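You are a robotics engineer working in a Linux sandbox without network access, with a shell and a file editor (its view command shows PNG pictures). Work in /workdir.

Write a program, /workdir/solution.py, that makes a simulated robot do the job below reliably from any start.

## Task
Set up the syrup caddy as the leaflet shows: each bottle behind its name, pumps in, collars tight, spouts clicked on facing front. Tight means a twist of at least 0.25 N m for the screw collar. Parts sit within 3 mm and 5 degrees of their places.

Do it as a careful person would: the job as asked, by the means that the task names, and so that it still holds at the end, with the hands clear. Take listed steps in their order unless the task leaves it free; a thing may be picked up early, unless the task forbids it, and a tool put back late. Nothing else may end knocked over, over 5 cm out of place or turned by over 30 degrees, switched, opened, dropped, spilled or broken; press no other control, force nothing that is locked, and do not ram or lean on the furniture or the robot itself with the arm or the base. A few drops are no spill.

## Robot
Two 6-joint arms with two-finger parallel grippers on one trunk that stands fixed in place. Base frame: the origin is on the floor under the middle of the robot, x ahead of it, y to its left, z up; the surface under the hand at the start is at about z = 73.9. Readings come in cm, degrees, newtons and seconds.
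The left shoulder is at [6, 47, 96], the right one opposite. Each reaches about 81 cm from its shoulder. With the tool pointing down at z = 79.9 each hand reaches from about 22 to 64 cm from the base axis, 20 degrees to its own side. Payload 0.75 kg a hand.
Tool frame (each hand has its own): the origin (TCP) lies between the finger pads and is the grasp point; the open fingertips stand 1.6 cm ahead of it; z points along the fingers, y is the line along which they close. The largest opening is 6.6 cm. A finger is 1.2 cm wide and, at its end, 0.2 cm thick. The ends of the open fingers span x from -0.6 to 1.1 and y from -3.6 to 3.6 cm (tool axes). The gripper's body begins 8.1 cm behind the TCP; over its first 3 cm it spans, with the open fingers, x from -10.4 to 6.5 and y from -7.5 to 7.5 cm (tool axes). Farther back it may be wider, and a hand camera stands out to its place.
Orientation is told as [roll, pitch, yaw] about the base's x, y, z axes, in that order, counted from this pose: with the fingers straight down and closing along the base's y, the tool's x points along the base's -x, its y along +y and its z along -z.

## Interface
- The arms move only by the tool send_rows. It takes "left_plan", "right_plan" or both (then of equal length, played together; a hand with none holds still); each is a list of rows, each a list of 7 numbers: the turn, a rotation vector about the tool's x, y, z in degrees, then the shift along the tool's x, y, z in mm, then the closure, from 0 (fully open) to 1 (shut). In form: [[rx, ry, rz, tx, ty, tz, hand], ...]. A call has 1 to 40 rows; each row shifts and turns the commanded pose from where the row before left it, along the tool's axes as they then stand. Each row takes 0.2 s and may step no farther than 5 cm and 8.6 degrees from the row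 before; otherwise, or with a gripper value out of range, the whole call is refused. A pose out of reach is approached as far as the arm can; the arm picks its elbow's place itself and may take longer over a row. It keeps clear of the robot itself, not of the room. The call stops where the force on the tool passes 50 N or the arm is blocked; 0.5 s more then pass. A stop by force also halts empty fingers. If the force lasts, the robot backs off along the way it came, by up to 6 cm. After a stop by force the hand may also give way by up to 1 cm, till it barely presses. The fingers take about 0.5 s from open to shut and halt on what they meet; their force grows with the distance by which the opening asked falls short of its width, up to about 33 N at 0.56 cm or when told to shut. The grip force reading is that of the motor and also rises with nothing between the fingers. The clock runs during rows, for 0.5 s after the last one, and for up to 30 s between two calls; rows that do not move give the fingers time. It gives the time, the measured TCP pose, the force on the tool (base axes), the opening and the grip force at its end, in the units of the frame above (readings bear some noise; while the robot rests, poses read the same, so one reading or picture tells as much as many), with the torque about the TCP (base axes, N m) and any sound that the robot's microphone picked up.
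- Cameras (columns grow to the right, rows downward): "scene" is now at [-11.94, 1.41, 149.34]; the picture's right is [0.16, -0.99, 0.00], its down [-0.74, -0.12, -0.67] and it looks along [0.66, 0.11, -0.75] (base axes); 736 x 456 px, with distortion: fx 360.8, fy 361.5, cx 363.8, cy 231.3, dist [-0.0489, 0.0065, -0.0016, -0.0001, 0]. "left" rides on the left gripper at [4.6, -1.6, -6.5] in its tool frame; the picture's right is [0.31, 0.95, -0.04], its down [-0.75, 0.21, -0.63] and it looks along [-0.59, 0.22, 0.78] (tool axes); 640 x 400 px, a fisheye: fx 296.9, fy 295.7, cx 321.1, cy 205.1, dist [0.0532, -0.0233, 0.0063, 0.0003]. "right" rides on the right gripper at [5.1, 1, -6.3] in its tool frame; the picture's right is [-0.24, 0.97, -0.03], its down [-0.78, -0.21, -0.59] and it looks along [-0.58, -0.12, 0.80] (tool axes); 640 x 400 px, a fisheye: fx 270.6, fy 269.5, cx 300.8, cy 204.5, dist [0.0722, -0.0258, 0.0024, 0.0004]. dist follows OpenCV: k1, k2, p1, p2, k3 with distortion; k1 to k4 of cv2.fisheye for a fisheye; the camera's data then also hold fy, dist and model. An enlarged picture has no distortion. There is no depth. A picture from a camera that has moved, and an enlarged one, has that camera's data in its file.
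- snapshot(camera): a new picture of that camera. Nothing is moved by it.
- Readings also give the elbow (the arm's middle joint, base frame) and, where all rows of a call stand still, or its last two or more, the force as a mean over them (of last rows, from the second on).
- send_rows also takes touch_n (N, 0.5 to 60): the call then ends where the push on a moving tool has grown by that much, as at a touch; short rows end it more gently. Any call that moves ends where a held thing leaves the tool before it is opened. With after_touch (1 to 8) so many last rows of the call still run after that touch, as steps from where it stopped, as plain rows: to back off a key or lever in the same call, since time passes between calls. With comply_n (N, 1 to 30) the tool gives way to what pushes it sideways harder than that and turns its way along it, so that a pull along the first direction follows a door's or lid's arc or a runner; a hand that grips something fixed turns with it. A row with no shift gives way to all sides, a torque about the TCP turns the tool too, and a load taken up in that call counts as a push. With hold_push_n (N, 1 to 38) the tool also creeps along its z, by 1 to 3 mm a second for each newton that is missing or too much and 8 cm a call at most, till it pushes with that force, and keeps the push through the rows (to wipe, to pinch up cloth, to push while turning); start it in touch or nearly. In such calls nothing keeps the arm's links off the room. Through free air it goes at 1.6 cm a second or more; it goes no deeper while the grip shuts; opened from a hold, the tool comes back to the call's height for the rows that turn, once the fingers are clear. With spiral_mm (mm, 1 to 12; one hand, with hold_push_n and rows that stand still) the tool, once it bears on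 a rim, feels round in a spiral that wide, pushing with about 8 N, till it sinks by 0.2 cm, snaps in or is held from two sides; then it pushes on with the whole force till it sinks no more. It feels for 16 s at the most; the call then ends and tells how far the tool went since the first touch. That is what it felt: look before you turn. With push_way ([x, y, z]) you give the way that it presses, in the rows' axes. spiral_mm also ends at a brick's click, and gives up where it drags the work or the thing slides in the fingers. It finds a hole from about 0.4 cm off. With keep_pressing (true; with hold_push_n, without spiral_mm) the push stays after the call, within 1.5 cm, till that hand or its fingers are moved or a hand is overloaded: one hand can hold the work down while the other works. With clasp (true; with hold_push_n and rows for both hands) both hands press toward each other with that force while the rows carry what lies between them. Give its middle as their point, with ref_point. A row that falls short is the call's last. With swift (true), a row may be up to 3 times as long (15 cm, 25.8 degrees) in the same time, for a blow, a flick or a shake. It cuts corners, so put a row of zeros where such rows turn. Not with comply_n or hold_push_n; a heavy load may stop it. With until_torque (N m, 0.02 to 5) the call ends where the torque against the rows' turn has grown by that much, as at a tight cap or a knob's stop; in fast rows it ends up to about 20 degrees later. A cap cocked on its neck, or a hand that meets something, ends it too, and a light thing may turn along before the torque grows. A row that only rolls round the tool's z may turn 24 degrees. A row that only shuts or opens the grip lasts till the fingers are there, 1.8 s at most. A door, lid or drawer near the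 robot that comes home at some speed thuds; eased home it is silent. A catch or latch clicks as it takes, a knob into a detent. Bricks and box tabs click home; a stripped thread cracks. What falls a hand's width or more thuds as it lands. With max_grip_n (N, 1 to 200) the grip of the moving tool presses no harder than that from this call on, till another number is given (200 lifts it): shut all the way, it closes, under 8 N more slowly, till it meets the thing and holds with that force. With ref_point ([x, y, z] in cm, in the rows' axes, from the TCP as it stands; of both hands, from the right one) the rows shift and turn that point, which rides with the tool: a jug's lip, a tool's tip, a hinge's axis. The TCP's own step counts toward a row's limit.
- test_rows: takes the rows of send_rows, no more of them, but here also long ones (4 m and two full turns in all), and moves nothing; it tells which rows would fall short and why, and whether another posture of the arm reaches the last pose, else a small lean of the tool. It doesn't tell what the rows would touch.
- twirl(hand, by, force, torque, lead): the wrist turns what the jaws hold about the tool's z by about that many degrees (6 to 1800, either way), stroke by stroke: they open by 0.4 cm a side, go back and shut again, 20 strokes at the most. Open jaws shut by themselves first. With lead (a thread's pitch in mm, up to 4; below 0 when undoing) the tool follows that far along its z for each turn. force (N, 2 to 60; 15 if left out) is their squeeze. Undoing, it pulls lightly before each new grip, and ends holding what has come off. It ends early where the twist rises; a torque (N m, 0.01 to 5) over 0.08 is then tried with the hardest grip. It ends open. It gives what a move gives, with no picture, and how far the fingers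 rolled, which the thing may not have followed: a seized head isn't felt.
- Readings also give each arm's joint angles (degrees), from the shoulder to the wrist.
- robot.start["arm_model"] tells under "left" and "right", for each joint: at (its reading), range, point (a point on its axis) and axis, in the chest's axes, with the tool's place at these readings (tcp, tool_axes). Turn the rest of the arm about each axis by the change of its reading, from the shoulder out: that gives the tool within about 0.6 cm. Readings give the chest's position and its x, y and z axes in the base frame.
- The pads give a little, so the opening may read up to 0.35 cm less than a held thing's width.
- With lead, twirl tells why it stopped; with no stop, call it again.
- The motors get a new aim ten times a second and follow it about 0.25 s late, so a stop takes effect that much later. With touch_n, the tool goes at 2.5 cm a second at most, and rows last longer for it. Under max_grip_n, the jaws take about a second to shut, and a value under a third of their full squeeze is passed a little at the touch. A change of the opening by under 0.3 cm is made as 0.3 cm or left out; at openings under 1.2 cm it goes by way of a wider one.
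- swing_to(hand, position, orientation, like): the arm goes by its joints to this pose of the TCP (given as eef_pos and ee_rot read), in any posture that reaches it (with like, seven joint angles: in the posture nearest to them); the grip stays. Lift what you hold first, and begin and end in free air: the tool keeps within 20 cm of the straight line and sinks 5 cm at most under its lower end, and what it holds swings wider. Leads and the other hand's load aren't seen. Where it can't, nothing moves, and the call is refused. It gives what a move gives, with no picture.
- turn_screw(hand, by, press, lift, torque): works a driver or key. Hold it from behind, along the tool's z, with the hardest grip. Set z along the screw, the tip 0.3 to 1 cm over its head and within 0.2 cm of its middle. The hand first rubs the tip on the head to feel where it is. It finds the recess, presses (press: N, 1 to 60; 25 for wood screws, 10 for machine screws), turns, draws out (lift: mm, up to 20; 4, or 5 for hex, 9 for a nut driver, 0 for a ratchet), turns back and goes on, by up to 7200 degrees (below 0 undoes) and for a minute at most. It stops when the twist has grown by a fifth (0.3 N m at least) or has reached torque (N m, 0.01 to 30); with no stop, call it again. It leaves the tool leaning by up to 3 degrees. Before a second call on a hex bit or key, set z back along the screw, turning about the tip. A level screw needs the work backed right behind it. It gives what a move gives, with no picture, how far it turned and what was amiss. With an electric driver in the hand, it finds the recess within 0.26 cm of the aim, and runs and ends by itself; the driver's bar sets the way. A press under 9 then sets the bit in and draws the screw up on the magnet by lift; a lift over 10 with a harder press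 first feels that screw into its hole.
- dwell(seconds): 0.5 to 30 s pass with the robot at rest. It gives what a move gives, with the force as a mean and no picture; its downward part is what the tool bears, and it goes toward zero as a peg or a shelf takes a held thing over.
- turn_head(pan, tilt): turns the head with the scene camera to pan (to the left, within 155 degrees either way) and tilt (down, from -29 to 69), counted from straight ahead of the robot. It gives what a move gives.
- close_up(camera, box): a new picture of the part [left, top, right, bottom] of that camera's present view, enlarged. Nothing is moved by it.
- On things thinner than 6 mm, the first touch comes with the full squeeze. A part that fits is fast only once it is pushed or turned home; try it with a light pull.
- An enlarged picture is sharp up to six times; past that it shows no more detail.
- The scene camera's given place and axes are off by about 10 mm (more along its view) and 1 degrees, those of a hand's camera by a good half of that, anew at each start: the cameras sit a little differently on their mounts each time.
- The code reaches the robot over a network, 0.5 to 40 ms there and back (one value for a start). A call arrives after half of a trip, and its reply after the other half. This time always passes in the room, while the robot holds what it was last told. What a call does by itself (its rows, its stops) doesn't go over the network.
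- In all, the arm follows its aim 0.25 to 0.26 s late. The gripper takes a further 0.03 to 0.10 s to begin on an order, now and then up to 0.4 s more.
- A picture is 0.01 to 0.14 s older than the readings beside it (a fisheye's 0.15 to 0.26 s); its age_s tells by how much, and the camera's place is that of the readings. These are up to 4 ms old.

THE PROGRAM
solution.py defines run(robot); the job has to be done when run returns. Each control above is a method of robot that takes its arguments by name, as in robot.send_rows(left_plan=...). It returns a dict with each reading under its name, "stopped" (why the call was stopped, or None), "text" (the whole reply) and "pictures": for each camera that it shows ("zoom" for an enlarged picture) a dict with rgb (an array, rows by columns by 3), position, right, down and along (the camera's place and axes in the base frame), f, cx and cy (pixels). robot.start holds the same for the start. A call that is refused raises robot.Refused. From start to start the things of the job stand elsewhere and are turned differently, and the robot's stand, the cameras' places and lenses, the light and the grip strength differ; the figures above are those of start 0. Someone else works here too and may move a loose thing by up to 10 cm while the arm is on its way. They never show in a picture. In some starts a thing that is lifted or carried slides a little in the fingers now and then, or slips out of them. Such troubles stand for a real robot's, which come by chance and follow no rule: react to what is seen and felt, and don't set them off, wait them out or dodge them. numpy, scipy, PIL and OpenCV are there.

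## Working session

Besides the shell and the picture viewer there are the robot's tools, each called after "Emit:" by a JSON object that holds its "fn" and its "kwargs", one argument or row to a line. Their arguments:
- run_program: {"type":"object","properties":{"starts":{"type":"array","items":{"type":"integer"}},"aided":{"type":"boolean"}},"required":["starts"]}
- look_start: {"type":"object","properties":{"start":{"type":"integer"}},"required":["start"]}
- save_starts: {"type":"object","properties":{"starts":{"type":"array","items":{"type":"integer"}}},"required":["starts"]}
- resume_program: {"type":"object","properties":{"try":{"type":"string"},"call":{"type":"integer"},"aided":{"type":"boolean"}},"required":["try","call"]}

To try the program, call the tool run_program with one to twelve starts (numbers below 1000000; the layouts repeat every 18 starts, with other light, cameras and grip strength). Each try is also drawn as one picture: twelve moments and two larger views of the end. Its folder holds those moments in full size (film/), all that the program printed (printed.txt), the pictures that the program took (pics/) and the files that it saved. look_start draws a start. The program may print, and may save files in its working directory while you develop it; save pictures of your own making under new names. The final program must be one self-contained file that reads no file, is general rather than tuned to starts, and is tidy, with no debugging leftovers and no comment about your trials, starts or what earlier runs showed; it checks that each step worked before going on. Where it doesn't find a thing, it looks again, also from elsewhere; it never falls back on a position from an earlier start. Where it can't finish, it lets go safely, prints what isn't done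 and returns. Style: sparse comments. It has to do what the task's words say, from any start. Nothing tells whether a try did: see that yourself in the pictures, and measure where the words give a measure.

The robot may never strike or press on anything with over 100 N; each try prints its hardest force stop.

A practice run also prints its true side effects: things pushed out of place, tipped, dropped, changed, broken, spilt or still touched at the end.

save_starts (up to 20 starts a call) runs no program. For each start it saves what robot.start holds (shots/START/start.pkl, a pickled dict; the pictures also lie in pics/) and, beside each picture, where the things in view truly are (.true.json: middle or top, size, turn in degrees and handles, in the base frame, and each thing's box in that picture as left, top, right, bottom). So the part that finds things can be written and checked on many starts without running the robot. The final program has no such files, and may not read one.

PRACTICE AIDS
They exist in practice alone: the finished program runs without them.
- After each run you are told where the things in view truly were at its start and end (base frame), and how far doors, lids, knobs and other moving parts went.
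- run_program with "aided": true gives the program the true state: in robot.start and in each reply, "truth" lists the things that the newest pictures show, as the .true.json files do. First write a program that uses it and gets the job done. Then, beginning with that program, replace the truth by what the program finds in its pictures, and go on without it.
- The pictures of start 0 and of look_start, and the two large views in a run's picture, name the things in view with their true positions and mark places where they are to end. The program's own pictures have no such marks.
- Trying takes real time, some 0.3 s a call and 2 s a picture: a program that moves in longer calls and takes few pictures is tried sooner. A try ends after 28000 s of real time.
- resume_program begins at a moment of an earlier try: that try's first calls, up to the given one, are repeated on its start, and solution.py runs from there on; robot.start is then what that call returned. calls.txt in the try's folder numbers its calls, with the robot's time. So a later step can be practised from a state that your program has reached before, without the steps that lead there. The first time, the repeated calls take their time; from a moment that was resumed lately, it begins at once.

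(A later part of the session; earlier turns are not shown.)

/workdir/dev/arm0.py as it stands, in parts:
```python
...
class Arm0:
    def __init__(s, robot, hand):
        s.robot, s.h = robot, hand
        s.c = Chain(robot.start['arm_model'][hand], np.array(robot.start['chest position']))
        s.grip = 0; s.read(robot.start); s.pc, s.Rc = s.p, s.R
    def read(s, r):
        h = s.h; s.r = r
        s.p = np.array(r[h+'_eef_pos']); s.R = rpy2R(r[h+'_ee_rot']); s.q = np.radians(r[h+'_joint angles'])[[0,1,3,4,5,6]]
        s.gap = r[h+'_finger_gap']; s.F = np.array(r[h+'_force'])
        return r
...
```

View /workdir/pics/a.png

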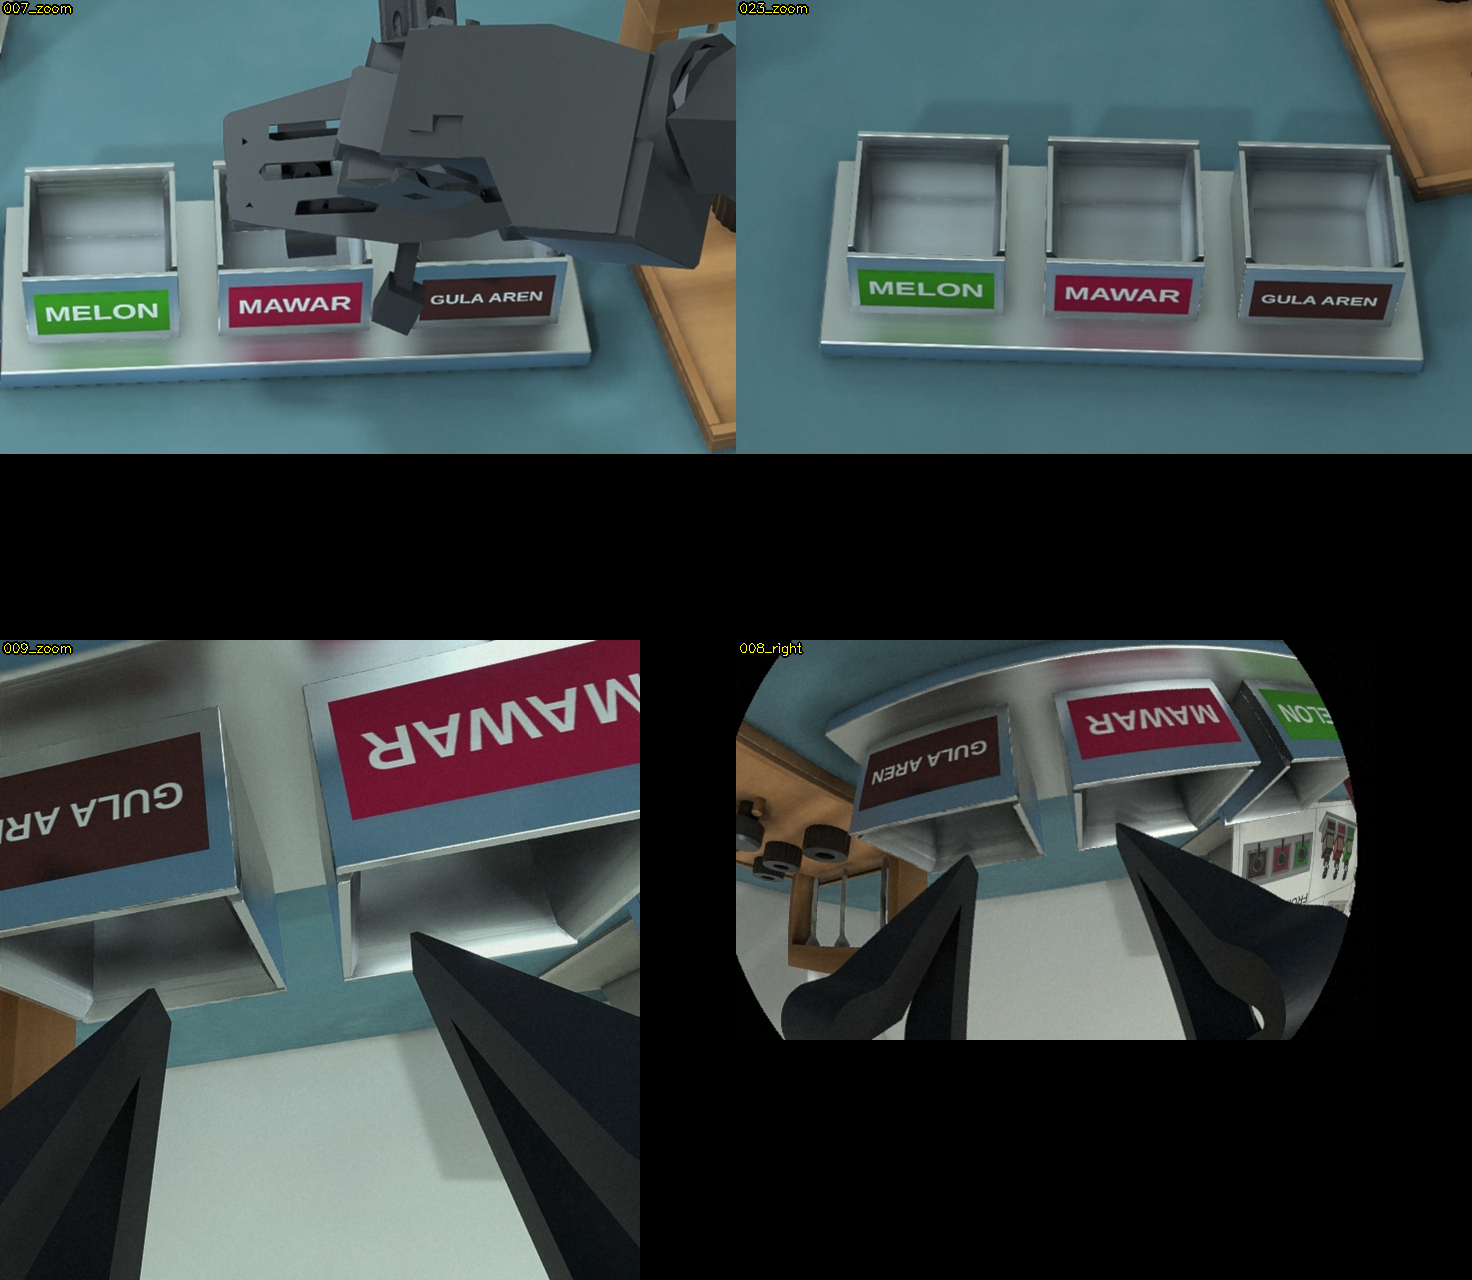

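```bash
mkdir -p /workdir/src; cd /workdir; cat > src/10_geom.py <<'E'
import itertools

import cv2
import numpy as np
from scipy.spatial.transform import Rotation

DEG = np.pi / 180
UP = np.array([0.0, 0.0, 1.0])
DOWN_TOOL = np.diag([-1.0, 1.0, -1.0])


def turn(v):
    return cv2.Rodrigues(np.array(v, float))[0]


def turn_of(R):
    return Rotation.from_matrix(R).as_rotvec()


def about_z(degrees):
    return turn(UP * degrees * DEG)


def unit(v):
    return v / (np.linalg.norm(v, axis=-1, keepdims=True) + 1e-12)


def norm(v):
    return float(np.linalg.norm(v))


def wrap(angle, period=360.0):
    return (angle + period / 2) % period - period / 2


def pose(p=(0, 0, 0), R=None):
    T = np.eye(4)
    T[:3, 3] = p
    if R is not None:
        T[:3, :3] = R
    return T


def inv(T):
    return np.linalg.inv(T)


def apply(T, points):
    return np.asarray(points, float) @ T[:3, :3].T + T[:3, 3]


def step(x):
    """The small motion given by three shifts and a rotation vector."""
    return pose(x[:3], turn(x[3:6]))


def scaled(s):
    return np.diag([s, s, s, 1.0])


def shifted(T, by):
    return pose(by) @ T


def yaw_of(T):
    return np.arctan2(T[1, 0] - T[0, 1], T[0, 0] + T[1, 1]) / DEG


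def lean_of(T):
    return np.arccos(np.clip(T[2, 2], -1, 1)) / DEG


def tool(yaw, tilt=0.0):
    """Tool axes with the fingers tilted from straight down toward the heading yaw."""
    return about_z(yaw) @ turn([0, -tilt * DEG, 0]) @ DOWN_TOOL
E
cat > src/20_view.py <<'E'
class View:
    """A picture with its lens; T is the camera's pose as the robot tells it."""

    def __init__(self, pic):
        self.rgb = np.asarray(pic["rgb"], np.float32)
        self.h, self.w = self.rgb.shape[:2]
        self.f = np.array([pic["f"], pic.get("fy", pic["f"])])
        self.c = np.array([pic["cx"], pic["cy"]])
        self.model, self.dist = pic.get("model"), pic.get("dist")
        u, _, vt = np.linalg.svd(np.array([pic["right"], pic["down"], pic["along"]]).T)
        self.T = pose(pic["position"], u @ vt)
        self.smooth = cv2.GaussianBlur(self.rgb, (0, 0), 0.8)
        self.usable = np.zeros((self.h, self.w), np.uint8)
        self.usable[3:-3, 3:-3] = 1
        if self.model == "fisheye":
            v, u = np.mgrid[:self.h, :self.w]
            radius = np.hypot(u - self.c[0], v - self.c[1])
            lit = radius[self.smooth.max(2) > 25]
            self.usable[radius > np.percentile(lit, 99.9) - 6] = 0

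    def project(self, P):
        x, y, z = P[..., 0], P[..., 1], P[..., 2]
        k = self.dist
        if self.model == "fisheye":
            r = np.hypot(x, y) + 1e-9
            t = np.minimum(np.arctan2(r, z), 1.6)
            t2 = t * t
            g = t * (1 + t2 * (k[0] + t2 * (k[1] + t2 * (k[2] + t2 * k[3])))) / r
            a, b = x * g, y * g
        else:
            z = np.maximum(z, 1e-3)
            a, b = x / z, y / z
            if k is not None:
                r2 = np.minimum(a * a + b * b, 4.0)
                g = 1 + r2 * (k[0] + r2 * (k[1] + r2 * k[4]))
                a, b = (a * g + 2 * k[2] * a * b + k[3] * (r2 + 2 * a * a),
                        b * g + 2 * k[3] * a * b + k[2] * (r2 + 2 * b * b))
        return np.stack([a, b], -1) * self.f + self.c

    def rays(self, uv):
        ab = (np.asarray(uv, float) - self.c) / self.f
        if self.model == "fisheye":
            k, r = self.dist, np.linalg.norm(ab, axis=-1, keepdims=True) + 1e-9
            t = r
            for _ in range(8):
                t2 = t * t
                t = r / (1 + t2 * (k[0] + t2 * (k[1] + t2 * (k[2] + t2 * k[3]))))
            return np.concatenate([ab / r * np.sin(t), np.cos(t)], -1)
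        P = np.concatenate([ab, np.ones_like(ab[..., :1])], -1)
        if self.dist is not None:
            for _ in range(8):
                P[..., :2] += (uv - self.project(P)) / self.f
        return unit(P)

    def sees(self, uv):
        u, v = np.rint(np.clip(uv, 0, [self.w - 1, self.h - 1])).astype(int).T
        return self.usable[v, u].T > 0

    def sample(self, uv, image=None):
        image = self.smooth if image is None else image
        flat = np.clip(uv, -9, 9999).reshape(-1, 2).astype(np.float32)
        grid = np.resize(flat, (-(-len(flat) // 512), 512, 2))
        out = cv2.remap(image, grid, None, cv2.INTER_LINEAR, borderMode=cv2.BORDER_REPLICATE)
        return out.reshape(-1, *image.shape[2:])[:len(flat)].reshape(*uv.shape[:-1], *image.shape[2:])


class Box:
    def __init__(self, low, high):
        self.low, self.high = np.array(low, float), np.array(high, float)

    def span(self, eye, d, skin):
        """Where the rays eye + t d enter and leave the solid, grown by skin."""
        d = np.where(np.abs(d) < 1e-9, 1e-9, d)
        a, b = (self.low - skin - eye) / d, (self.high + skin - eye) / d
        return np.minimum(a, b).max(-1), np.maximum(a, b).min(-1)


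class Drum:
    def __init__(self, r, z0, z1):
        self.r, self.slab = r, Box([-1e3, -1e3, z0], [1e3, 1e3, z1])

    def span(self, eye, d, skin):
        enter, leave = self.slab.span(eye, d, skin)
        a = (d[:, :2] ** 2).sum(1) + 1e-12
        b = d[:, :2] @ eye[:2] / a
        root = np.sqrt(np.maximum(b * b - (eye[:2] @ eye[:2] - (self.r + skin) ** 2) / a, 0))
        return np.maximum(enter, -b - root), np.minimum(leave, -b + root)


def hidden(solids, eye, points, skin):
    out = np.zeros(len(points), bool)
    for solid in solids:
        enter, leave = solid.span(eye, points - eye, skin)
        out |= (enter < leave) & (enter < 1) & (leave > 0)
    return out


# An edge is a set of rows: point, tangent, outward direction, kind, weight.
ANY, LIGHT, DARK, TINT = 0, 1, 2, 3


def edge(points, tangent, outward, kind, weight):
    rows = np.zeros((len(points), 11))
    rows[:, :3], rows[:, 3:6], rows[:, 6:9], rows[:, 9], rows[:, 10] = points, tangent, outward, kind, weight
    return rows


def line(a, b, n, outward=(0, 0, 0), kind=ANY, weight=1.0):
    a, b = np.array(a, float), np.array(b, float)
    return edge(a + np.outer((np.arange(n) + 0.7) / (n + 0.4), b - a), unit(b - a), outward, kind, weight)


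def frame(corners, counts, kind=ANY, weight=1.0):
    c = np.array(corners, float)
    return np.vstack([line(c[i - 1], c[i], counts[i % 2], unit((c[i - 1] + c[i]) / 2 - c.mean(0)), kind, weight)
                      for i in range(4)])


def ring(r, z, n, kind=ANY, weight=1.0, half=0, eye=None):
    """A circle round the axis; half 1 keeps the arc whose wall faces the eye, -1 the other."""
    t = np.arange(n) * 2 * np.pi / n
    out = np.stack([np.cos(t), np.sin(t), 0 * t], 1)
    rows = edge(out * r + UP * z, np.cross(UP, out), out, kind, weight)
    return rows[half * (out @ eye - r) > 0] if half else rows


def rod(a, b, r, eye, n, kind=ANY, weight=1.0):
    """The two outlines of a round rod."""
    a, b = np.array(a, float), np.array(b, float)
    axis = unit(b - a)
    to_eye = eye - a - axis * ((eye - a) @ axis)
    c = min(r / norm(to_eye), 1.0)
    sides = [unit(to_eye) * c + s * np.cross(axis, unit(to_eye)) * np.sqrt(1 - c * c) for s in (-1, 1)]
    return np.vstack([line(a + r * o, b + r * o, n, o, kind, weight) for o in sides])
E
cat > src/30_fit.py <<'E'
class Outline:
    """The visible edge points of a shape that stands at M in a camera's frame."""

    def __init__(self, view, shape, M, others=()):
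        eye = inv(M)[:3, 3]
        rows = shape.edges(eye)
        rows = rows[~hidden(shape.solids, eye, rows[:, :3], -0.04)]
        self.total = max(rows[:, 10].sum(), 1e-6)
        P = apply(M, rows[:, :3])
        keep = view.sees(view.project(P)) & (P[:, 2] > 0.5)
        for other, N in others:
            N = inv(N)
            keep &= ~hidden(other.solids, N[:3, 3], apply(N, P), 0.08)
        rows = rows[keep]
        self.view, self.points, self.kind, self.weight = view, rows[:, :3], rows[:, 9], rows[:, 10]
        self.uv = view.project(P[keep])
        self.tangent = unit(view.project(apply(M, self.points + 0.01 * rows[:, 3:6])) - self.uv)
        self.normal = self.tangent[:, ::-1] * [1, -1]
        outward = view.project(apply(M, self.points + 0.01 * rows[:, 6:9])) - self.uv
        self.normal[(outward * self.normal).sum(1) < 0] *= -1

    def scan(self, reach):
        """Edge strength, 0 to 1, at each pixel across the outline."""
        t = np.arange(-reach - 2, reach + 3.0)
        at = self.uv[:, None] + t[:, None] * self.normal[:, None]
        colour = np.mean([self.view.sample(at + k * self.tangent[:, None]) for k in (-2, -1, 0, 1, 2)], 0)
        colour = np.log(colour + 30)
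        inner, outer = colour[:, :-2], colour[:, 2:]
        slope = np.linalg.norm(inner - outer, axis=2)
        kind = self.kind[:, None]
        whiter = inner.min(2) - outer.min(2)
        slope[(kind == LIGHT) & (whiter < 0)] = 0
        slope[(kind == TINT) & (whiter > 0)] = 0
        slope[(kind == DARK) & (inner.max(2) > outer.max(2))] = 0
        a, b, c = slope[:, :-2], slope[:, 1:-1], slope[:, 2:]
        peak = (b > a) & (b >= c) & (b > 0.035)
        self.offset = t[2:-2] + np.clip(0.5 * (a - c) / np.minimum(a - 2 * b + c, -1e-9), -0.5, 0.5)
        self.strength = np.where(peak, b / (b + 0.1), 0)

    def moved(self, M):
        return ((self.view.project(apply(M, self.points)) - self.uv) * self.normal).sum(1)

    def match(self, moved, width):
        """For each point the likeliest edge of the picture, and how well it agrees."""
        good = self.strength * np.exp(-0.5 * ((self.offset - moved[:, None]) / width) ** 2)
        best = good.argmax(1)
        rows = np.arange(len(best))
        return self.offset[rows, best], good[rows, best]

    def table(self, width):
        t = np.arange(self.offset.shape[1]) - self.offset.shape[1] // 2
        return (self.strength[:, None] * np.exp(-0.5 * ((self.offset[:, None] - t[:, None]) / width) ** 2)).max(2)


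def outlines(sights, reach):
    """sights: (view, shape, pose in the camera, weight); those of no weight only hide others."""
    found = []
    for i, (view, shape, M, weight) in enumerate(sights):
        if weight > 0:
            o = Outline(view, shape, M, [s[1:3] for j, s in enumerate(sights) if j != i and s[0] is view])
            o.index, o.weight, o.total = i, o.weight * weight, o.total * weight
            if len(o.points):
                o.scan(reach)
                found.append(o)
    return found


def slopes(sights, x, spread, lines):
    """How far the outlines have moved at x, and how they move with each parameter's spread."""
    def moved(y):
        now = sights(y)
        return np.concatenate([o.moved(now[o.index][2]) for o in lines])

    base = moved(x)
    J = np.zeros((len(base), len(x)))
    for k in np.flatnonzero(spread):
        J[:, k] = (moved(x + np.eye(len(x))[k] * spread[k] * 1e-3) - base) * 1e3
    return base, J


class Fit:
    """Moves parameters x (zero beforehand, give or take spread) till the shapes' edges lie on the pictures'."""

    def __init__(self, sights, spread, x=None, widths=(5, 3, 2, 1.3, 1.0), extra=None):
        spread = np.asarray(spread, float)
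        x = np.zeros(len(spread)) if x is None else np.array(x, float)
        safe = np.where(spread > 0, spread, 1)
        self.x, self.score, self.seen, self.scores, self.error = x, 0.0, 0.0, {}, spread
        for width in widths:
            lines = outlines(sights(x), int(2.5 * width + 2))
            if not lines:
                return
            _, J = slopes(sights, x, spread, lines)
            weight = np.concatenate([o.weight for o in lines])
            cuts = np.cumsum([len(o.weight) for o in lines])[:-1]
            dz = np.zeros(len(x))
            for _ in range(6):
                pairs = [o.match(m, width) for o, m in zip(lines, np.split(J @ dz, cuts))]
                offset, good = map(np.concatenate, zip(*pairs))
                w = weight * good / (1.5 * width) ** 2
                H = J.T @ (J * w[:, None]) + np.eye(len(x))
                dz = np.linalg.solve(H, J.T @ (w * offset) - x / safe * (spread > 0))
            x = x + dz * spread
        self.x = x
        self.score = float(weight @ good / weight.sum())
        self.seen = float(weight.sum() / sum(o.total for o in lines))
        self.scores = {o.index: float(o.weight @ p[1] / o.weight.sum()) for o, p in zip(lines, pairs)}
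        self.cover = {o.index: float(o.weight.sum() / o.total) for o in lines}
        self.error = np.sqrt(np.diag(np.linalg.inv(H))) * spread
        self.strain = float(np.sum((x / safe * (spread > 0)) ** 2))
E
cat > dev/viz.py <<'E'
def draw(sights, view=None, k=1, fname=None):
    view = view or sights[0][0]
    im = cv2.resize(np.clip(view.rgb,0,255).astype(np.uint8)[..., ::-1].copy(), None, fx=k, fy=k, interpolation=cv2.INTER_CUBIC)
    for o in outlines(sights, 5):
        if o.view is not view: continue
        off, good = o.match(np.zeros(len(o.uv)), 1.0)
        for (u, v), g in zip(o.uv, good):
            cv2.circle(im, (int(((u+.5)*k-.5)*16), int(((v+.5)*k-.5)*16)), 20, (0,255,255) if g > .2 else (255,0,255), -1, cv2.LINE_AA, 4)
    if fname: cv2.imwrite(fname, im)
    return im
def grid(ims, n, fname='pics/a.png'):
    h=max(i.shape[0] for i in ims); w=max(i.shape[1] for i in ims)
    G=np.zeros((-(-len(ims)//n)*h,n*w,3),np.uint8)
    for k,i in enumerate(ims): G[k//n*h:k//n*h+i.shape[0],k%n*w:k%n*w+i.shape[1]]=i
    cv2.imwrite(fname,G)
def things(tr, n): return [t for t in tr if t['name'].endswith(n)]
np.set_printoptions(precision=3,suppress=True,linewidth=190)
E
cat > dev/caddy_p.py <<'E'
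class CaddyP:
    names='L W hb a pitch H x0 lw l0 l1 ax'.split()
    def __init__(s, d):
        s.d=d; L,W,hb,a,pitch,H,x0,lw,l0,l1,ax=d
        s.solids=[Box([-W,-L,0],[W,L,hb])]+[Box([x0-ax,y-a,0],[x0+ax,y+a,H]) for y in(-pitch,0,pitch)]
        e=[frame([[-W,-L,z],[-W,L,z],[W,L,z],[W,-L,z]],(12,30),ANY,w) for z,w in((0,.3),(hb,.6))]
        for y in(-pitch,0,pitch):
            c=[[x0-ax,y-a],[x0-ax,y+a],[x0+ax,y+a],[x0+ax,y-a]]
            e.append(frame([p+[H] for p in c],(8,8),ANY,.6))
            e+=[line(p+[hb],p+[H],4,weight=.4) for p in c]
            e.append(frame([[x0-ax,y-lw,l0],[x0-ax,y+lw,l0],[x0-ax,y+lw,l1],[x0-ax,y-lw,l1]],(5,9),TINT))
        s.e=np.vstack(e)
    def edges(s,eye): return s.e
E
cat > t.py <<'E'
import pickle
for f in ['src/10_geom.py','src/20_view.py','src/30_fit.py','dev/viz.py','dev/caddy_p.py']: exec(open(f).read())
d0=np.array([12.1,4.6,.9,3.05,7.7,5.0,0,2.65,1.4,4.1,3.05])
ims=[]
for st in range(4):
    D=pickle.load(open(f'runs/005_start{st}/data.pkl','rb'))
    v=View(D['caddy']); c=things(D['truth'],'caddy')[0]; s=c['size'][0]/24.2
    T=pose([*c['centre'][:2],c['foot_top_z'][0]],about_z(c['yaw']+90))
    sh=CaddyP(d0)
    S=lambda x:[(v,sh,inv(v.T)@T@step(x)@scaled(s),1)]
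    best=max((Fit(S,[2,2,2,.02,.02,.03],x=[a,b,0,0,0,0],widths=(8,4,2)) for a in np.arange(-4,4.1,.8) for b in np.arange(-3,3.1,1)),key=lambda f:f.score)
    f=Fit(S,[2,2,2,.02,.02,.03],x=best.x)
    print(f.x,f.score,f.error)
    ims.append(draw(S(f.x)))
grid(ims,2)
E
time python3 t.py
```

```text
[ 0.121 -0.705 -0.251 -0.001 -0.034 -0.002] 0.5425737216663334 [0.08  0.017 0.091 0.004 0.005 0.003]
[-0.574 -1.299  0.086 -0.021 -0.026 -0.01 ] 0.5404403919618193 [0.094 0.065 0.13  0.005 0.005 0.004]
[-1.229 -1.178  1.001  0.002 -0.036 -0.022] 0.5237710616951958 [0.072 0.017 0.091 0.003 0.005 0.003]
[ 0.549 -0.948 -0.621 -0.007 -0.023 -0.004] 0.540379535429533 [0.08  0.016 0.091 0.004 0.005 0.003]
real	0m4.317s
user	0m4.240s
sys	0m0.182s
```

View /workdir/pics/a.png

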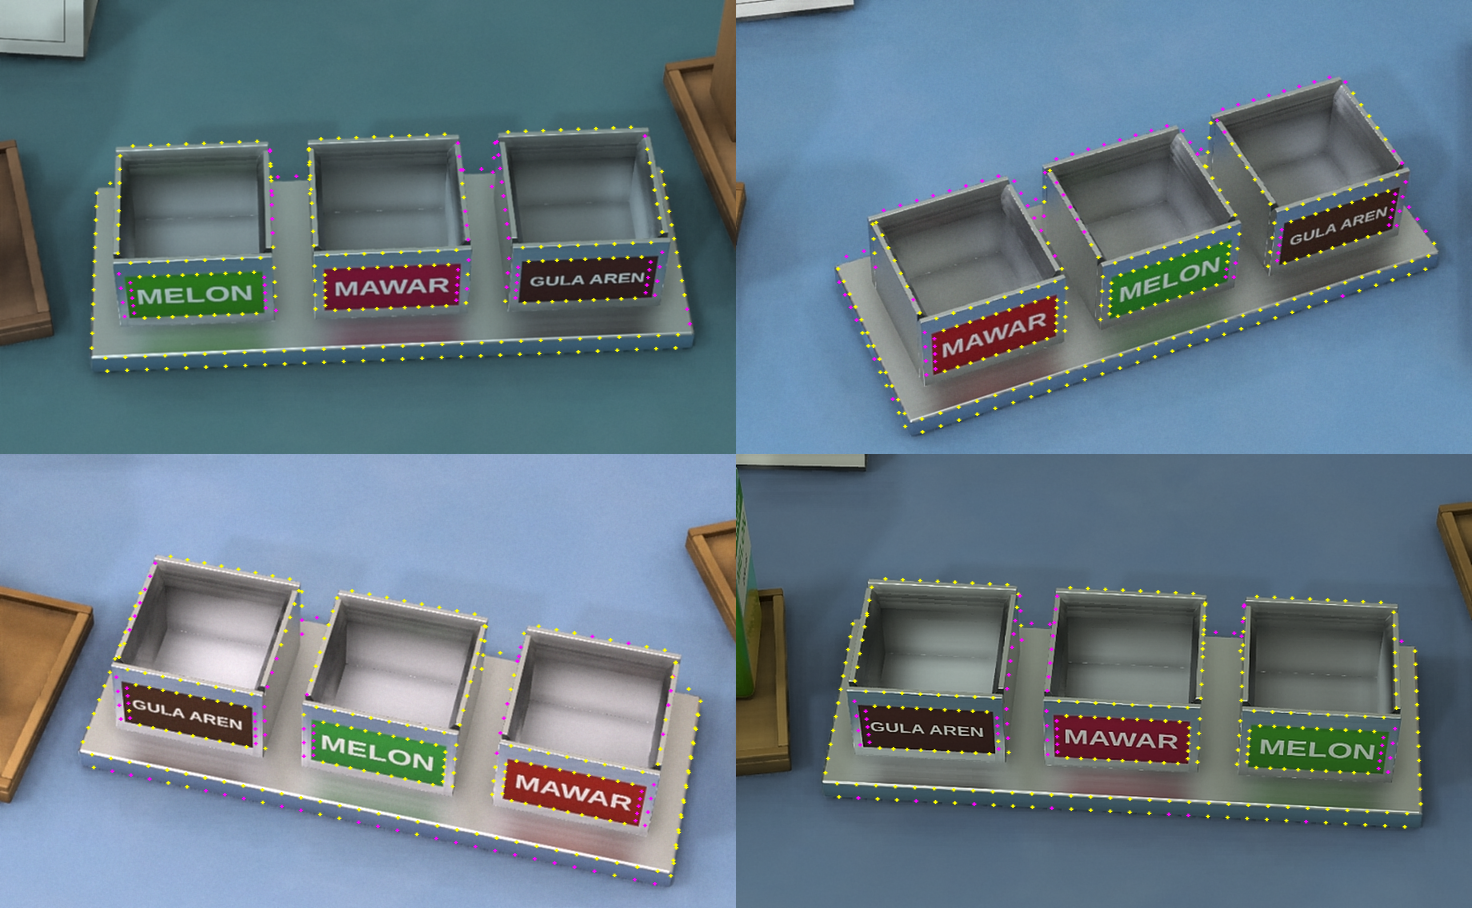

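```bash
cd /workdir; cat >> src/30_fit.py <<'E'


def edge_field(view, blur):
    """Per pixel: the doubled direction of colour edges, and the ways in which it gets whiter and brighter."""
    if blur not in view.fields:
        def slope(a):
            return [cv2.Sobel(a, cv2.CV_32F, *d, scale=0.25) for d in ((1, 0), (0, 1))]

        colour = np.log(cv2.GaussianBlur(view.rgb, (0, 0), 1.1) + 30)
        gx, gy = slope(colour)
        xx, yy, xy = (gx * gx).sum(2), (gy * gy).sum(2), (gx * gy).sum(2)
        maps = [(xx - yy) / (xx + yy + 0.006), 2 * xy / (xx + yy + 0.006)]
        for level in (colour.min(2), colour.max(2)):
            gx, gy = slope(level)
            size = np.hypot(gx, gy)
            maps += [g * size / (size * size + 0.005) for g in (gx, gy)]
        view.fields[blur] = np.dstack([cv2.GaussianBlur(m * view.usable, (0, 0), blur) * view.usable for m in maps])
    return view.fields[blur]


def sweep(sights, x, reach, blur, keep):
    """The best-looking parameters on a grid round x; reach tells how far each one is varied."""
    axes = list(reach)
    now = sights(x)
    nudged = [sights(x + np.eye(len(x))[k] * reach[k] * 0.01) for k in axes]
    lines = outlines(now, 1)
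    if not lines:
        return []
    flows = [np.stack([o.view.project(apply(n[o.index][2], o.points)) - o.uv for n in nudged], 0) * 100 for o in lines]
    pixels = np.sqrt((np.concatenate(flows, 1) ** 2).sum(2).mean(1))
    counts = np.ceil(pixels / (1.3 * blur))
    counts = np.ceil(counts * min(1.0, (30000 / np.prod(2 * counts + 1)) ** (1 / len(axes))))
    trials = np.array(list(itertools.product(*[np.linspace(-1, 1, int(2 * n + 1)) for n in counts])), np.float32)
    total = np.zeros(len(trials))
    for o, flow in zip(lines, flows):
        field = edge_field(o.view, blur)
        (nx, ny), kind = o.normal.T, o.kind
        white, dark = (kind == TINT) * 1.0 - (kind == LIGHT), kind == DARK
        plain = np.where(kind == ANY, 1.0, 0.5)
        wanted = np.stack([plain * (nx * nx - ny * ny), plain * 2 * nx * ny,
                           white * nx, white * ny, dark * nx, dark * ny], 1) * o.weight[:, None]
        for i in range(len(wanted)):
            u, v = np.clip(o.uv[i] + trials @ flow[:, i] + 0.5, 0, [o.view.w - 1, o.view.h - 1]).astype(int).T
            total += field[v, u] @ wanted[i]
    total /= sum(o.weight.sum() for o in lines)
    best = []
    for _ in range(keep):
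        i = total.argmax()
        if total[i] <= 0:
            break
        y = np.array(x, float)
        y[axes] += trials[i] * [reach[k] for k in axes]
        best.append((total[i], y))
        total[np.linalg.norm((trials - trials[i]) * pixels, axis=1) < 2.5 * blur] = 0
    return best


def search(sights, spread, reach, starts=None, blur=2.0, keep=3):
    """A fit that begins with a sweep from each of the starts."""
    starts = [np.zeros(len(spread))] if starts is None else [np.array(x, float) for x in starts]
    found = sorted((c for x in starts for c in sweep(sights, x, reach, blur, keep)), key=lambda c: -c[0])
    begin = [x for value, x in found[:keep] if value > 0.6 * found[0][0]] or starts[:1]
    return max((Fit(sights, spread, x, (4, 2.5, 1.5, 1.0)) for x in begin), key=lambda fit: fit.score)
E
sed -i 's/        self.usable = np.zeros((self.h, self.w), np.uint8)/        self.fields = {}\n&/' src/20_view.py
cat > dev/load.py <<'E'
import pickle, glob, time, sys, os, json
for f in sorted(glob.glob('/workdir/src/[1-4]*.py'))+['/workdir/dev/viz.py']: exec(compile(open(f).read(),f,'exec'))
E
cat > t.py <<'E'
exec(open('dev/load.py').read()); exec(open('dev/caddy_p.py').read())
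d0=np.array([12.1,4.6,.9,3.0,7.6,5.0,0,2.65,1.4,4.1,3.0])
sh=CaddyP(d0)
ims=[]; obs=[]
for st in (0,2):
    D=pickle.load(open(f'runs/006_start{st}/data.pkl','rb'))['out']
    c=things([o for o in D if o['name']=='caddy'][0]['truth'],'caddy')[0]; s=c['size'][0]/24.2
    T=pose([*c['centre'][:2],c['foot_top_z'][0]],about_z(c['yaw']+90))
    for h in('right','left'):
        O=[o for o in D if o['name']=='pose' and o['hand']==h]
        m=np.percentile([o['pic']['rgb'].max(2) for o in O],75,axis=0)<70
        m=cv2.dilate(m.astype(np.uint8),np.ones((7,7)))
        for o in O:
            v=View(o['pic']); v.usable[m>0]=0
            S=lambda x:[(v,sh,inv(v.T@step(x))@T@scaled(s),1)]
            t=time.time()
            f=search(S,[1,1,1,.06,.06,.06],{3:.15,4:.15,5:.12},blur=3)
            print(st,h,f.x[:3],f.x[3:]/DEG,round(f.score,2),round(f.seen,2),f.error[:3],f.error[3:]/DEG,round(time.time()-t,2)) if len(obs)%4==0 else 0
            ims.append(draw(S(f.x))); obs.append((st,h,o,v.usable,S(f.x)[0][2],f.score,f.seen))
grid(ims[::12][:6],2)
pickle.dump(obs,open('dev/obs.pkl','wb'))
E
time python3 t.py
```

```text
0 right [-0.576 -0.402  0.255] [ 1.758  1.771 -1.544] 0.62 1.0 [0.125 0.126 0.066] [0.385 0.349 0.157] 0.14
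0 right [-0.1   -0.203  0.422] [ 2.265  1.066 -2.164] 0.66 0.95 [0.166 0.161 0.083] [0.444 0.413 0.162] 0.12
0 right [-0.251 -0.391 -0.503] [ 0.071  1.014 -2.044] 0.63 1.0 [0.191 0.214 0.088] [0.424 0.367 0.257] 0.11
0 right [ 0.27   0.163 -0.03 ] [ 2.504 -0.119 -1.674] 0.7 0.9 [0.189 0.207 0.115] [0.506 0.422 0.22 ] 0.11
0 right [-0.498 -0.375 -0.343] [ 0.77   0.286 -1.449] 0.54 0.9 [0.074 0.092 0.052] [0.26  0.18  0.316] 0.11
0 right [-0.529 -0.218 -0.005] [ 1.185  1.829 -1.591] 0.55 0.98 [0.176 0.175 0.078] [0.448 0.398 0.238] 0.11
0 left [-0.911 -0.197 -0.218] [-1.659 -3.026  4.168] 0.48 0.89 [0.236 0.237 0.089] [0.559 0.494 0.214] 0.11
0 left [-0.473  0.466 -0.497] [ 0.684 -2.872  3.813] 0.54 0.94 [0.137 0.113 0.057] [0.335 0.358 0.2  ] 0.12
0 left [-0.829  0.278 -0.089] [ 0.092 -3.671  3.568] 0.48 0.96 [0.166 0.166 0.068] [0.422 0.374 0.226] 0.12
0 left [0.013 0.064 0.07 ] [-0.016 -1.145  4.008] 0.55 0.82 [0.095 0.084 0.045] [0.303 0.291 0.164] 0.13
0 left [ 0.336  0.478 -0.072] [ 1.067 -0.329  4.371] 0.5 1.0 [0.128 0.142 0.072] [0.353 0.318 0.224] 0.12
0 left [-0.289 -0.346  0.072] [-1.283 -0.462  3.261] 0.58 0.9 [0.103 0.095 0.06 ] [0.33  0.316 0.149] 0.12
2 right [0.274 0.19  0.272] [ 0.312  1.406 -2.262] 0.63 0.98 [0.151 0.149 0.074] [0.421 0.409 0.161] 0.12
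2 right [0.771 0.094 0.027] [ 0.296  0.668 -2.672] 0.61 0.93 [0.143 0.122 0.057] [0.395 0.419 0.141] 0.11
2 right [ 0.484  0.431 -0.78 ] [ 0.875  2.152 -2.797] 0.65 0.7 [0.185 0.184 0.148] [0.389 0.404 0.427] 0.1
2 right [ 0.22   0.499 -0.301] [ 0.599  0.45  -2.938] 0.68 0.74 [0.238 0.192 0.105] [0.45  0.547 0.279] 0.09
2 right [-0.018  0.212 -0.404] [ 0.12   1.814 -3.056] 0.63 0.46 [0.197 0.194 0.097] [0.542 0.553 0.308] 0.09
2 right [-0.003  0.322 -0.423] [ 0.936  0.762 -3.04 ] 0.64 0.9 [0.17  0.136 0.095] [0.342 0.438 0.253] 0.09
2 left [-0.173  0.276 -0.097] [2.341 1.248 0.018] 0.6 0.91 [0.217 0.22  0.121] [0.513 0.46  0.198] 0.11
2 left [ 0.221 -0.048 -0.423] [ 1.582  0.306 -1.299] 0.61 0.96 [0.198 0.235 0.137] [0.496 0.411 0.296] 0.1
2 left [ 0.276 -0.349 -0.124] [ 1.157  0.397 -0.804] 0.56 0.78 [0.103 0.114 0.048] [0.375 0.3   0.243] 0.1
2 left [ 0.289 -0.198 -0.286] [ 1.497  0.063 -1.086] 0.59 0.95 [0.138 0.16  0.08 ] [0.423 0.362 0.227] 0.11
2 left [ 0.474 -0.568 -0.11 ] [ 1.031  1.497 -0.865] 0.52 0.93 [0.13  0.12  0.054] [0.363 0.338 0.262] 0.11
2 left [0.194 0.184 0.366] [ 3.45   1.024 -0.039] 0.6 0.89 [0.176 0.154 0.075] [0.448 0.429 0.229] 0.12
real	0m13.625s
user	0m13.140s
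sys	0m0.679s
```

View /workdir/pics/a.png

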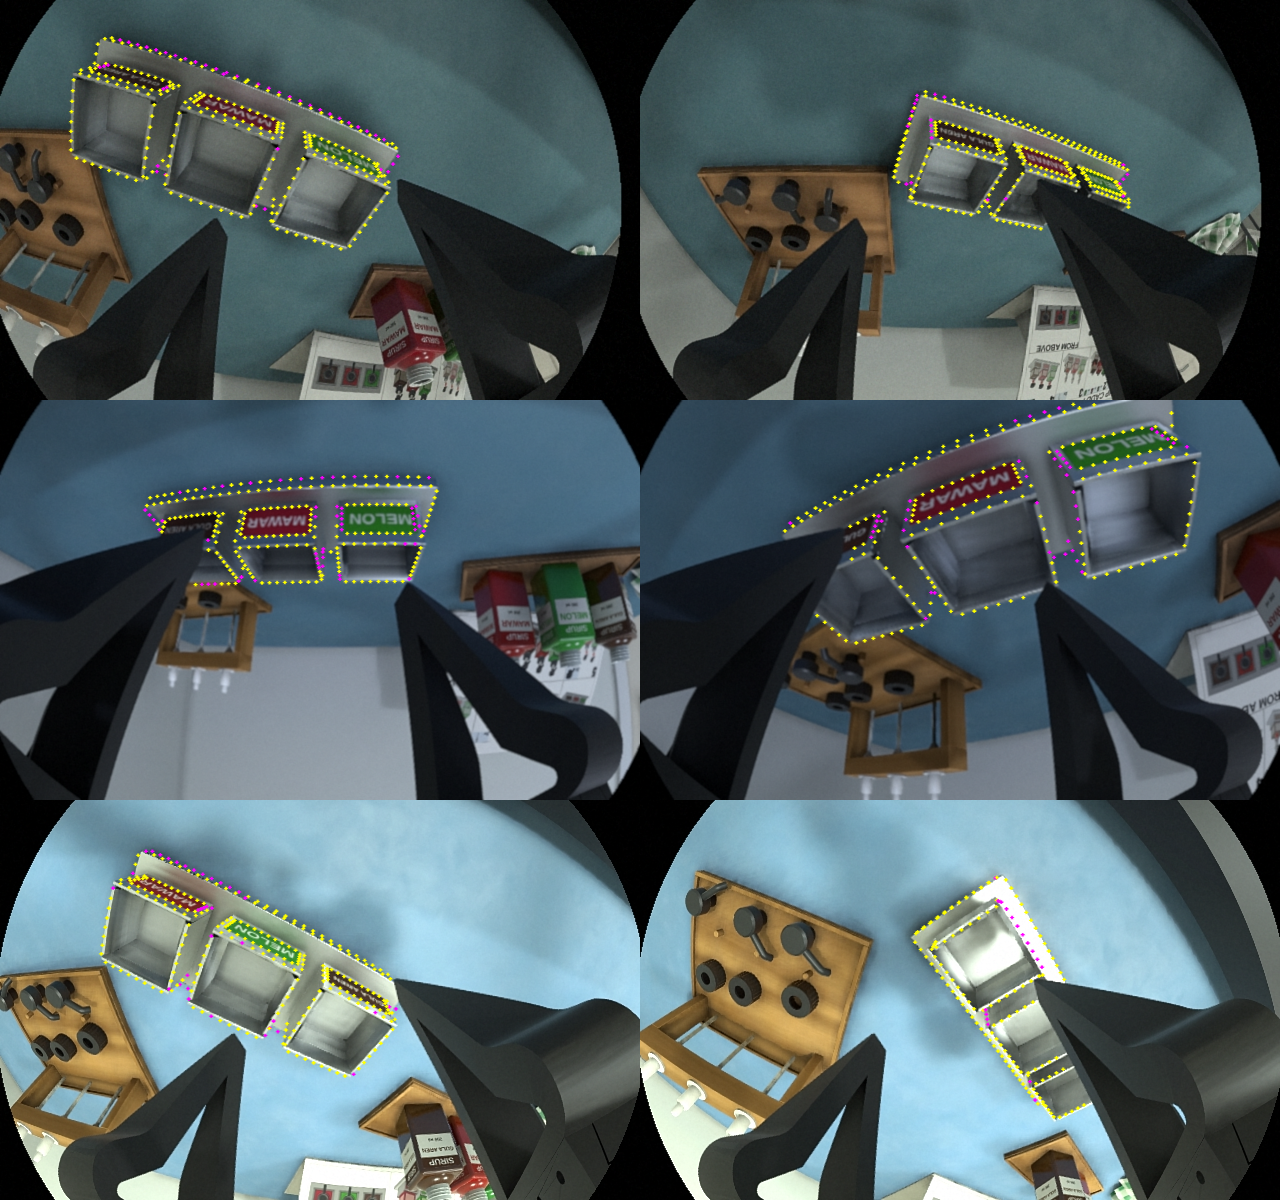

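```bash
cd /workdir; cat >> dev/viz.py <<'E'
def fit_dims(cls, d0, sd, groups, spread=(1,1,1,.05,.05,.05), widths=(4,3,2,2,1.5,1.5,1,1,1), verbose=True):
    """groups: list of [T_obj(with scale), [(view, T_cam_world, others)]]"""
    d=np.array(d0,float); sd=np.array(sd,float); spread=np.array(spread,float); m=len(spread)
    for width in widths:
        sh=cls(d); n=len(d); H=np.eye(n); g=-(d-d0)/np.where(sd>0,sd,1); sc=[]
        alt=[cls(d+np.eye(n)[k]*sd[k]*1e-4) for k in range(n)]
        for G in groups:
            T0=G[0]
            def S(x):
                return [(v,sh,C@T0@step(x)@scaled(1+(x[6] if m>6 else 0)),1) for v,C,_ in G[1]]+[(v,a,b,0) for v,C,oth in G[1] for a,b in oth]
            if len(G)<3: G.append(np.zeros(m))
            f=Fit(S,spread,x=G[2],widths=(width,width)); G[2]=f.x; sc.append(f.score)
            L=outlines(S(f.x),int(2.5*width+2))
            if not L: continue
            _,J=slopes(S,f.x,spread,L); Jd=[];r=[];w=[]
            for o in L:
                M=S(f.x)[o.index][2]; eye=inv(M)[:3,3]; rows=sh.edges(eye)
                idx=np.abs(rows[None,:,:3]-o.points[:,None]).sum(2).argmin(1)
                cols=[]
                for a in alt:
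                    e=a.edges(eye)
                    cols.append(((o.view.project(apply(M,e[idx,:3]))-o.uv)*o.normal).sum(1)*1e4 if len(e)==len(rows) else 0*idx)
                Jd.append(np.stack(cols,1))
                off,good=o.match(np.zeros(len(idx)),width); r.append(off); w.append(good*o.weight/(1.5*width)**2*(np.abs(Jd[-1]).max(1)<500))
            Jd=np.vstack(Jd);r=np.concatenate(r);w=np.concatenate(w)
            A=J.T@(J*w[:,None])+np.eye(m);B=J.T@(Jd*w[:,None])
            H+=Jd.T@(Jd*w[:,None])-B.T@np.linalg.solve(A,B); g+=Jd.T@(w*r)-B.T@np.linalg.solve(A,J.T@(w*r)-f.x/np.where(spread>0,spread,1))
        d=d+np.linalg.solve(H,g)*sd
    if verbose: print(' '.join(f'{k}={v:.3f}' for k,v in zip(cls.names,d)),'score',np.mean(sc).round(3))
    return d
E
cat > t.py <<'E'
exec(open('dev/load.py').read()); exec(open('dev/caddy_p.py').read())
d0=np.array([12.1,4.6,.9,3.0,7.6,5.0,0,2.65,1.4,4.1,3.0])
obs=pickle.load(open('dev/obs.pkl','rb'))
G=[]
for st,h,o,us,M,sc,seen in obs:
    v=View(o['pic']); v.usable=us
    G.append([M,[(v,np.eye(4),[])]])
G2=[]
sh=CaddyP(d0)
for st in range(4):
    D=pickle.load(open(f'runs/005_start{st}/data.pkl','rb'))
    v=View(D['caddy']); c=things(D['truth'],'caddy')[0]; s=c['size'][0]/24.2
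    T=pose([*c['centre'][:2],c['foot_top_z'][0]],about_z(c['yaw']+90))
    S=lambda x:[(v,sh,inv(v.T)@T@step(x)@scaled(s),1)]
    f=search(S,[2,2,2,.02,.02,.03],{0:4,1:4,5:.05})
    G2.append([S(f.x)[0][2],[(v,np.eye(4),[])]])
sd=[0]+[.3]*10
d=fit_dims(CaddyP,d0,sd,G+G2,widths=(5,4,3,3,2,2,1.5,1.5,1,1,1,1))
for k in range(4): fit_dims(CaddyP,d,sd,G[k*24:k*24+24],widths=(2,1.5,1,1,1))
fit_dims(CaddyP,d,sd,G2,widths=(2,1.5,1,1,1))
E
time python3 t.py
```

```text
L=12.100 W=4.611 hb=0.842 a=2.965 pitch=7.775 H=4.965 x0=-0.180 lw=2.660 l0=1.615 l1=4.144 ax=3.007 score 0.658
L=12.100 W=4.555 hb=0.592 a=3.014 pitch=7.821 H=4.773 x0=-0.068 lw=2.671 l0=1.365 l1=3.947 ax=3.028 score 0.691
L=12.100 W=4.563 hb=0.631 a=2.969 pitch=7.777 H=4.828 x0=-0.152 lw=2.652 l0=1.447 l1=3.982 ax=3.000 score 0.627
L=12.100 W=4.585 hb=0.909 a=2.956 pitch=7.761 H=4.922 x0=-0.170 lw=2.661 l0=1.700 l1=4.144 ax=3.000 score 0.681
L=12.100 W=4.640 hb=0.892 a=2.937 pitch=7.772 H=4.989 x0=-0.221 lw=2.662 l0=1.699 l1=4.188 ax=3.030 score 0.675
L=12.100 W=4.562 hb=0.822 a=2.882 pitch=7.825 H=4.913 x0=-0.147 lw=2.690 l0=1.518 l1=4.082 ax=2.963 score 0.729
real	0m21.257s
user	0m20.556s
sys	0m0.896s
```

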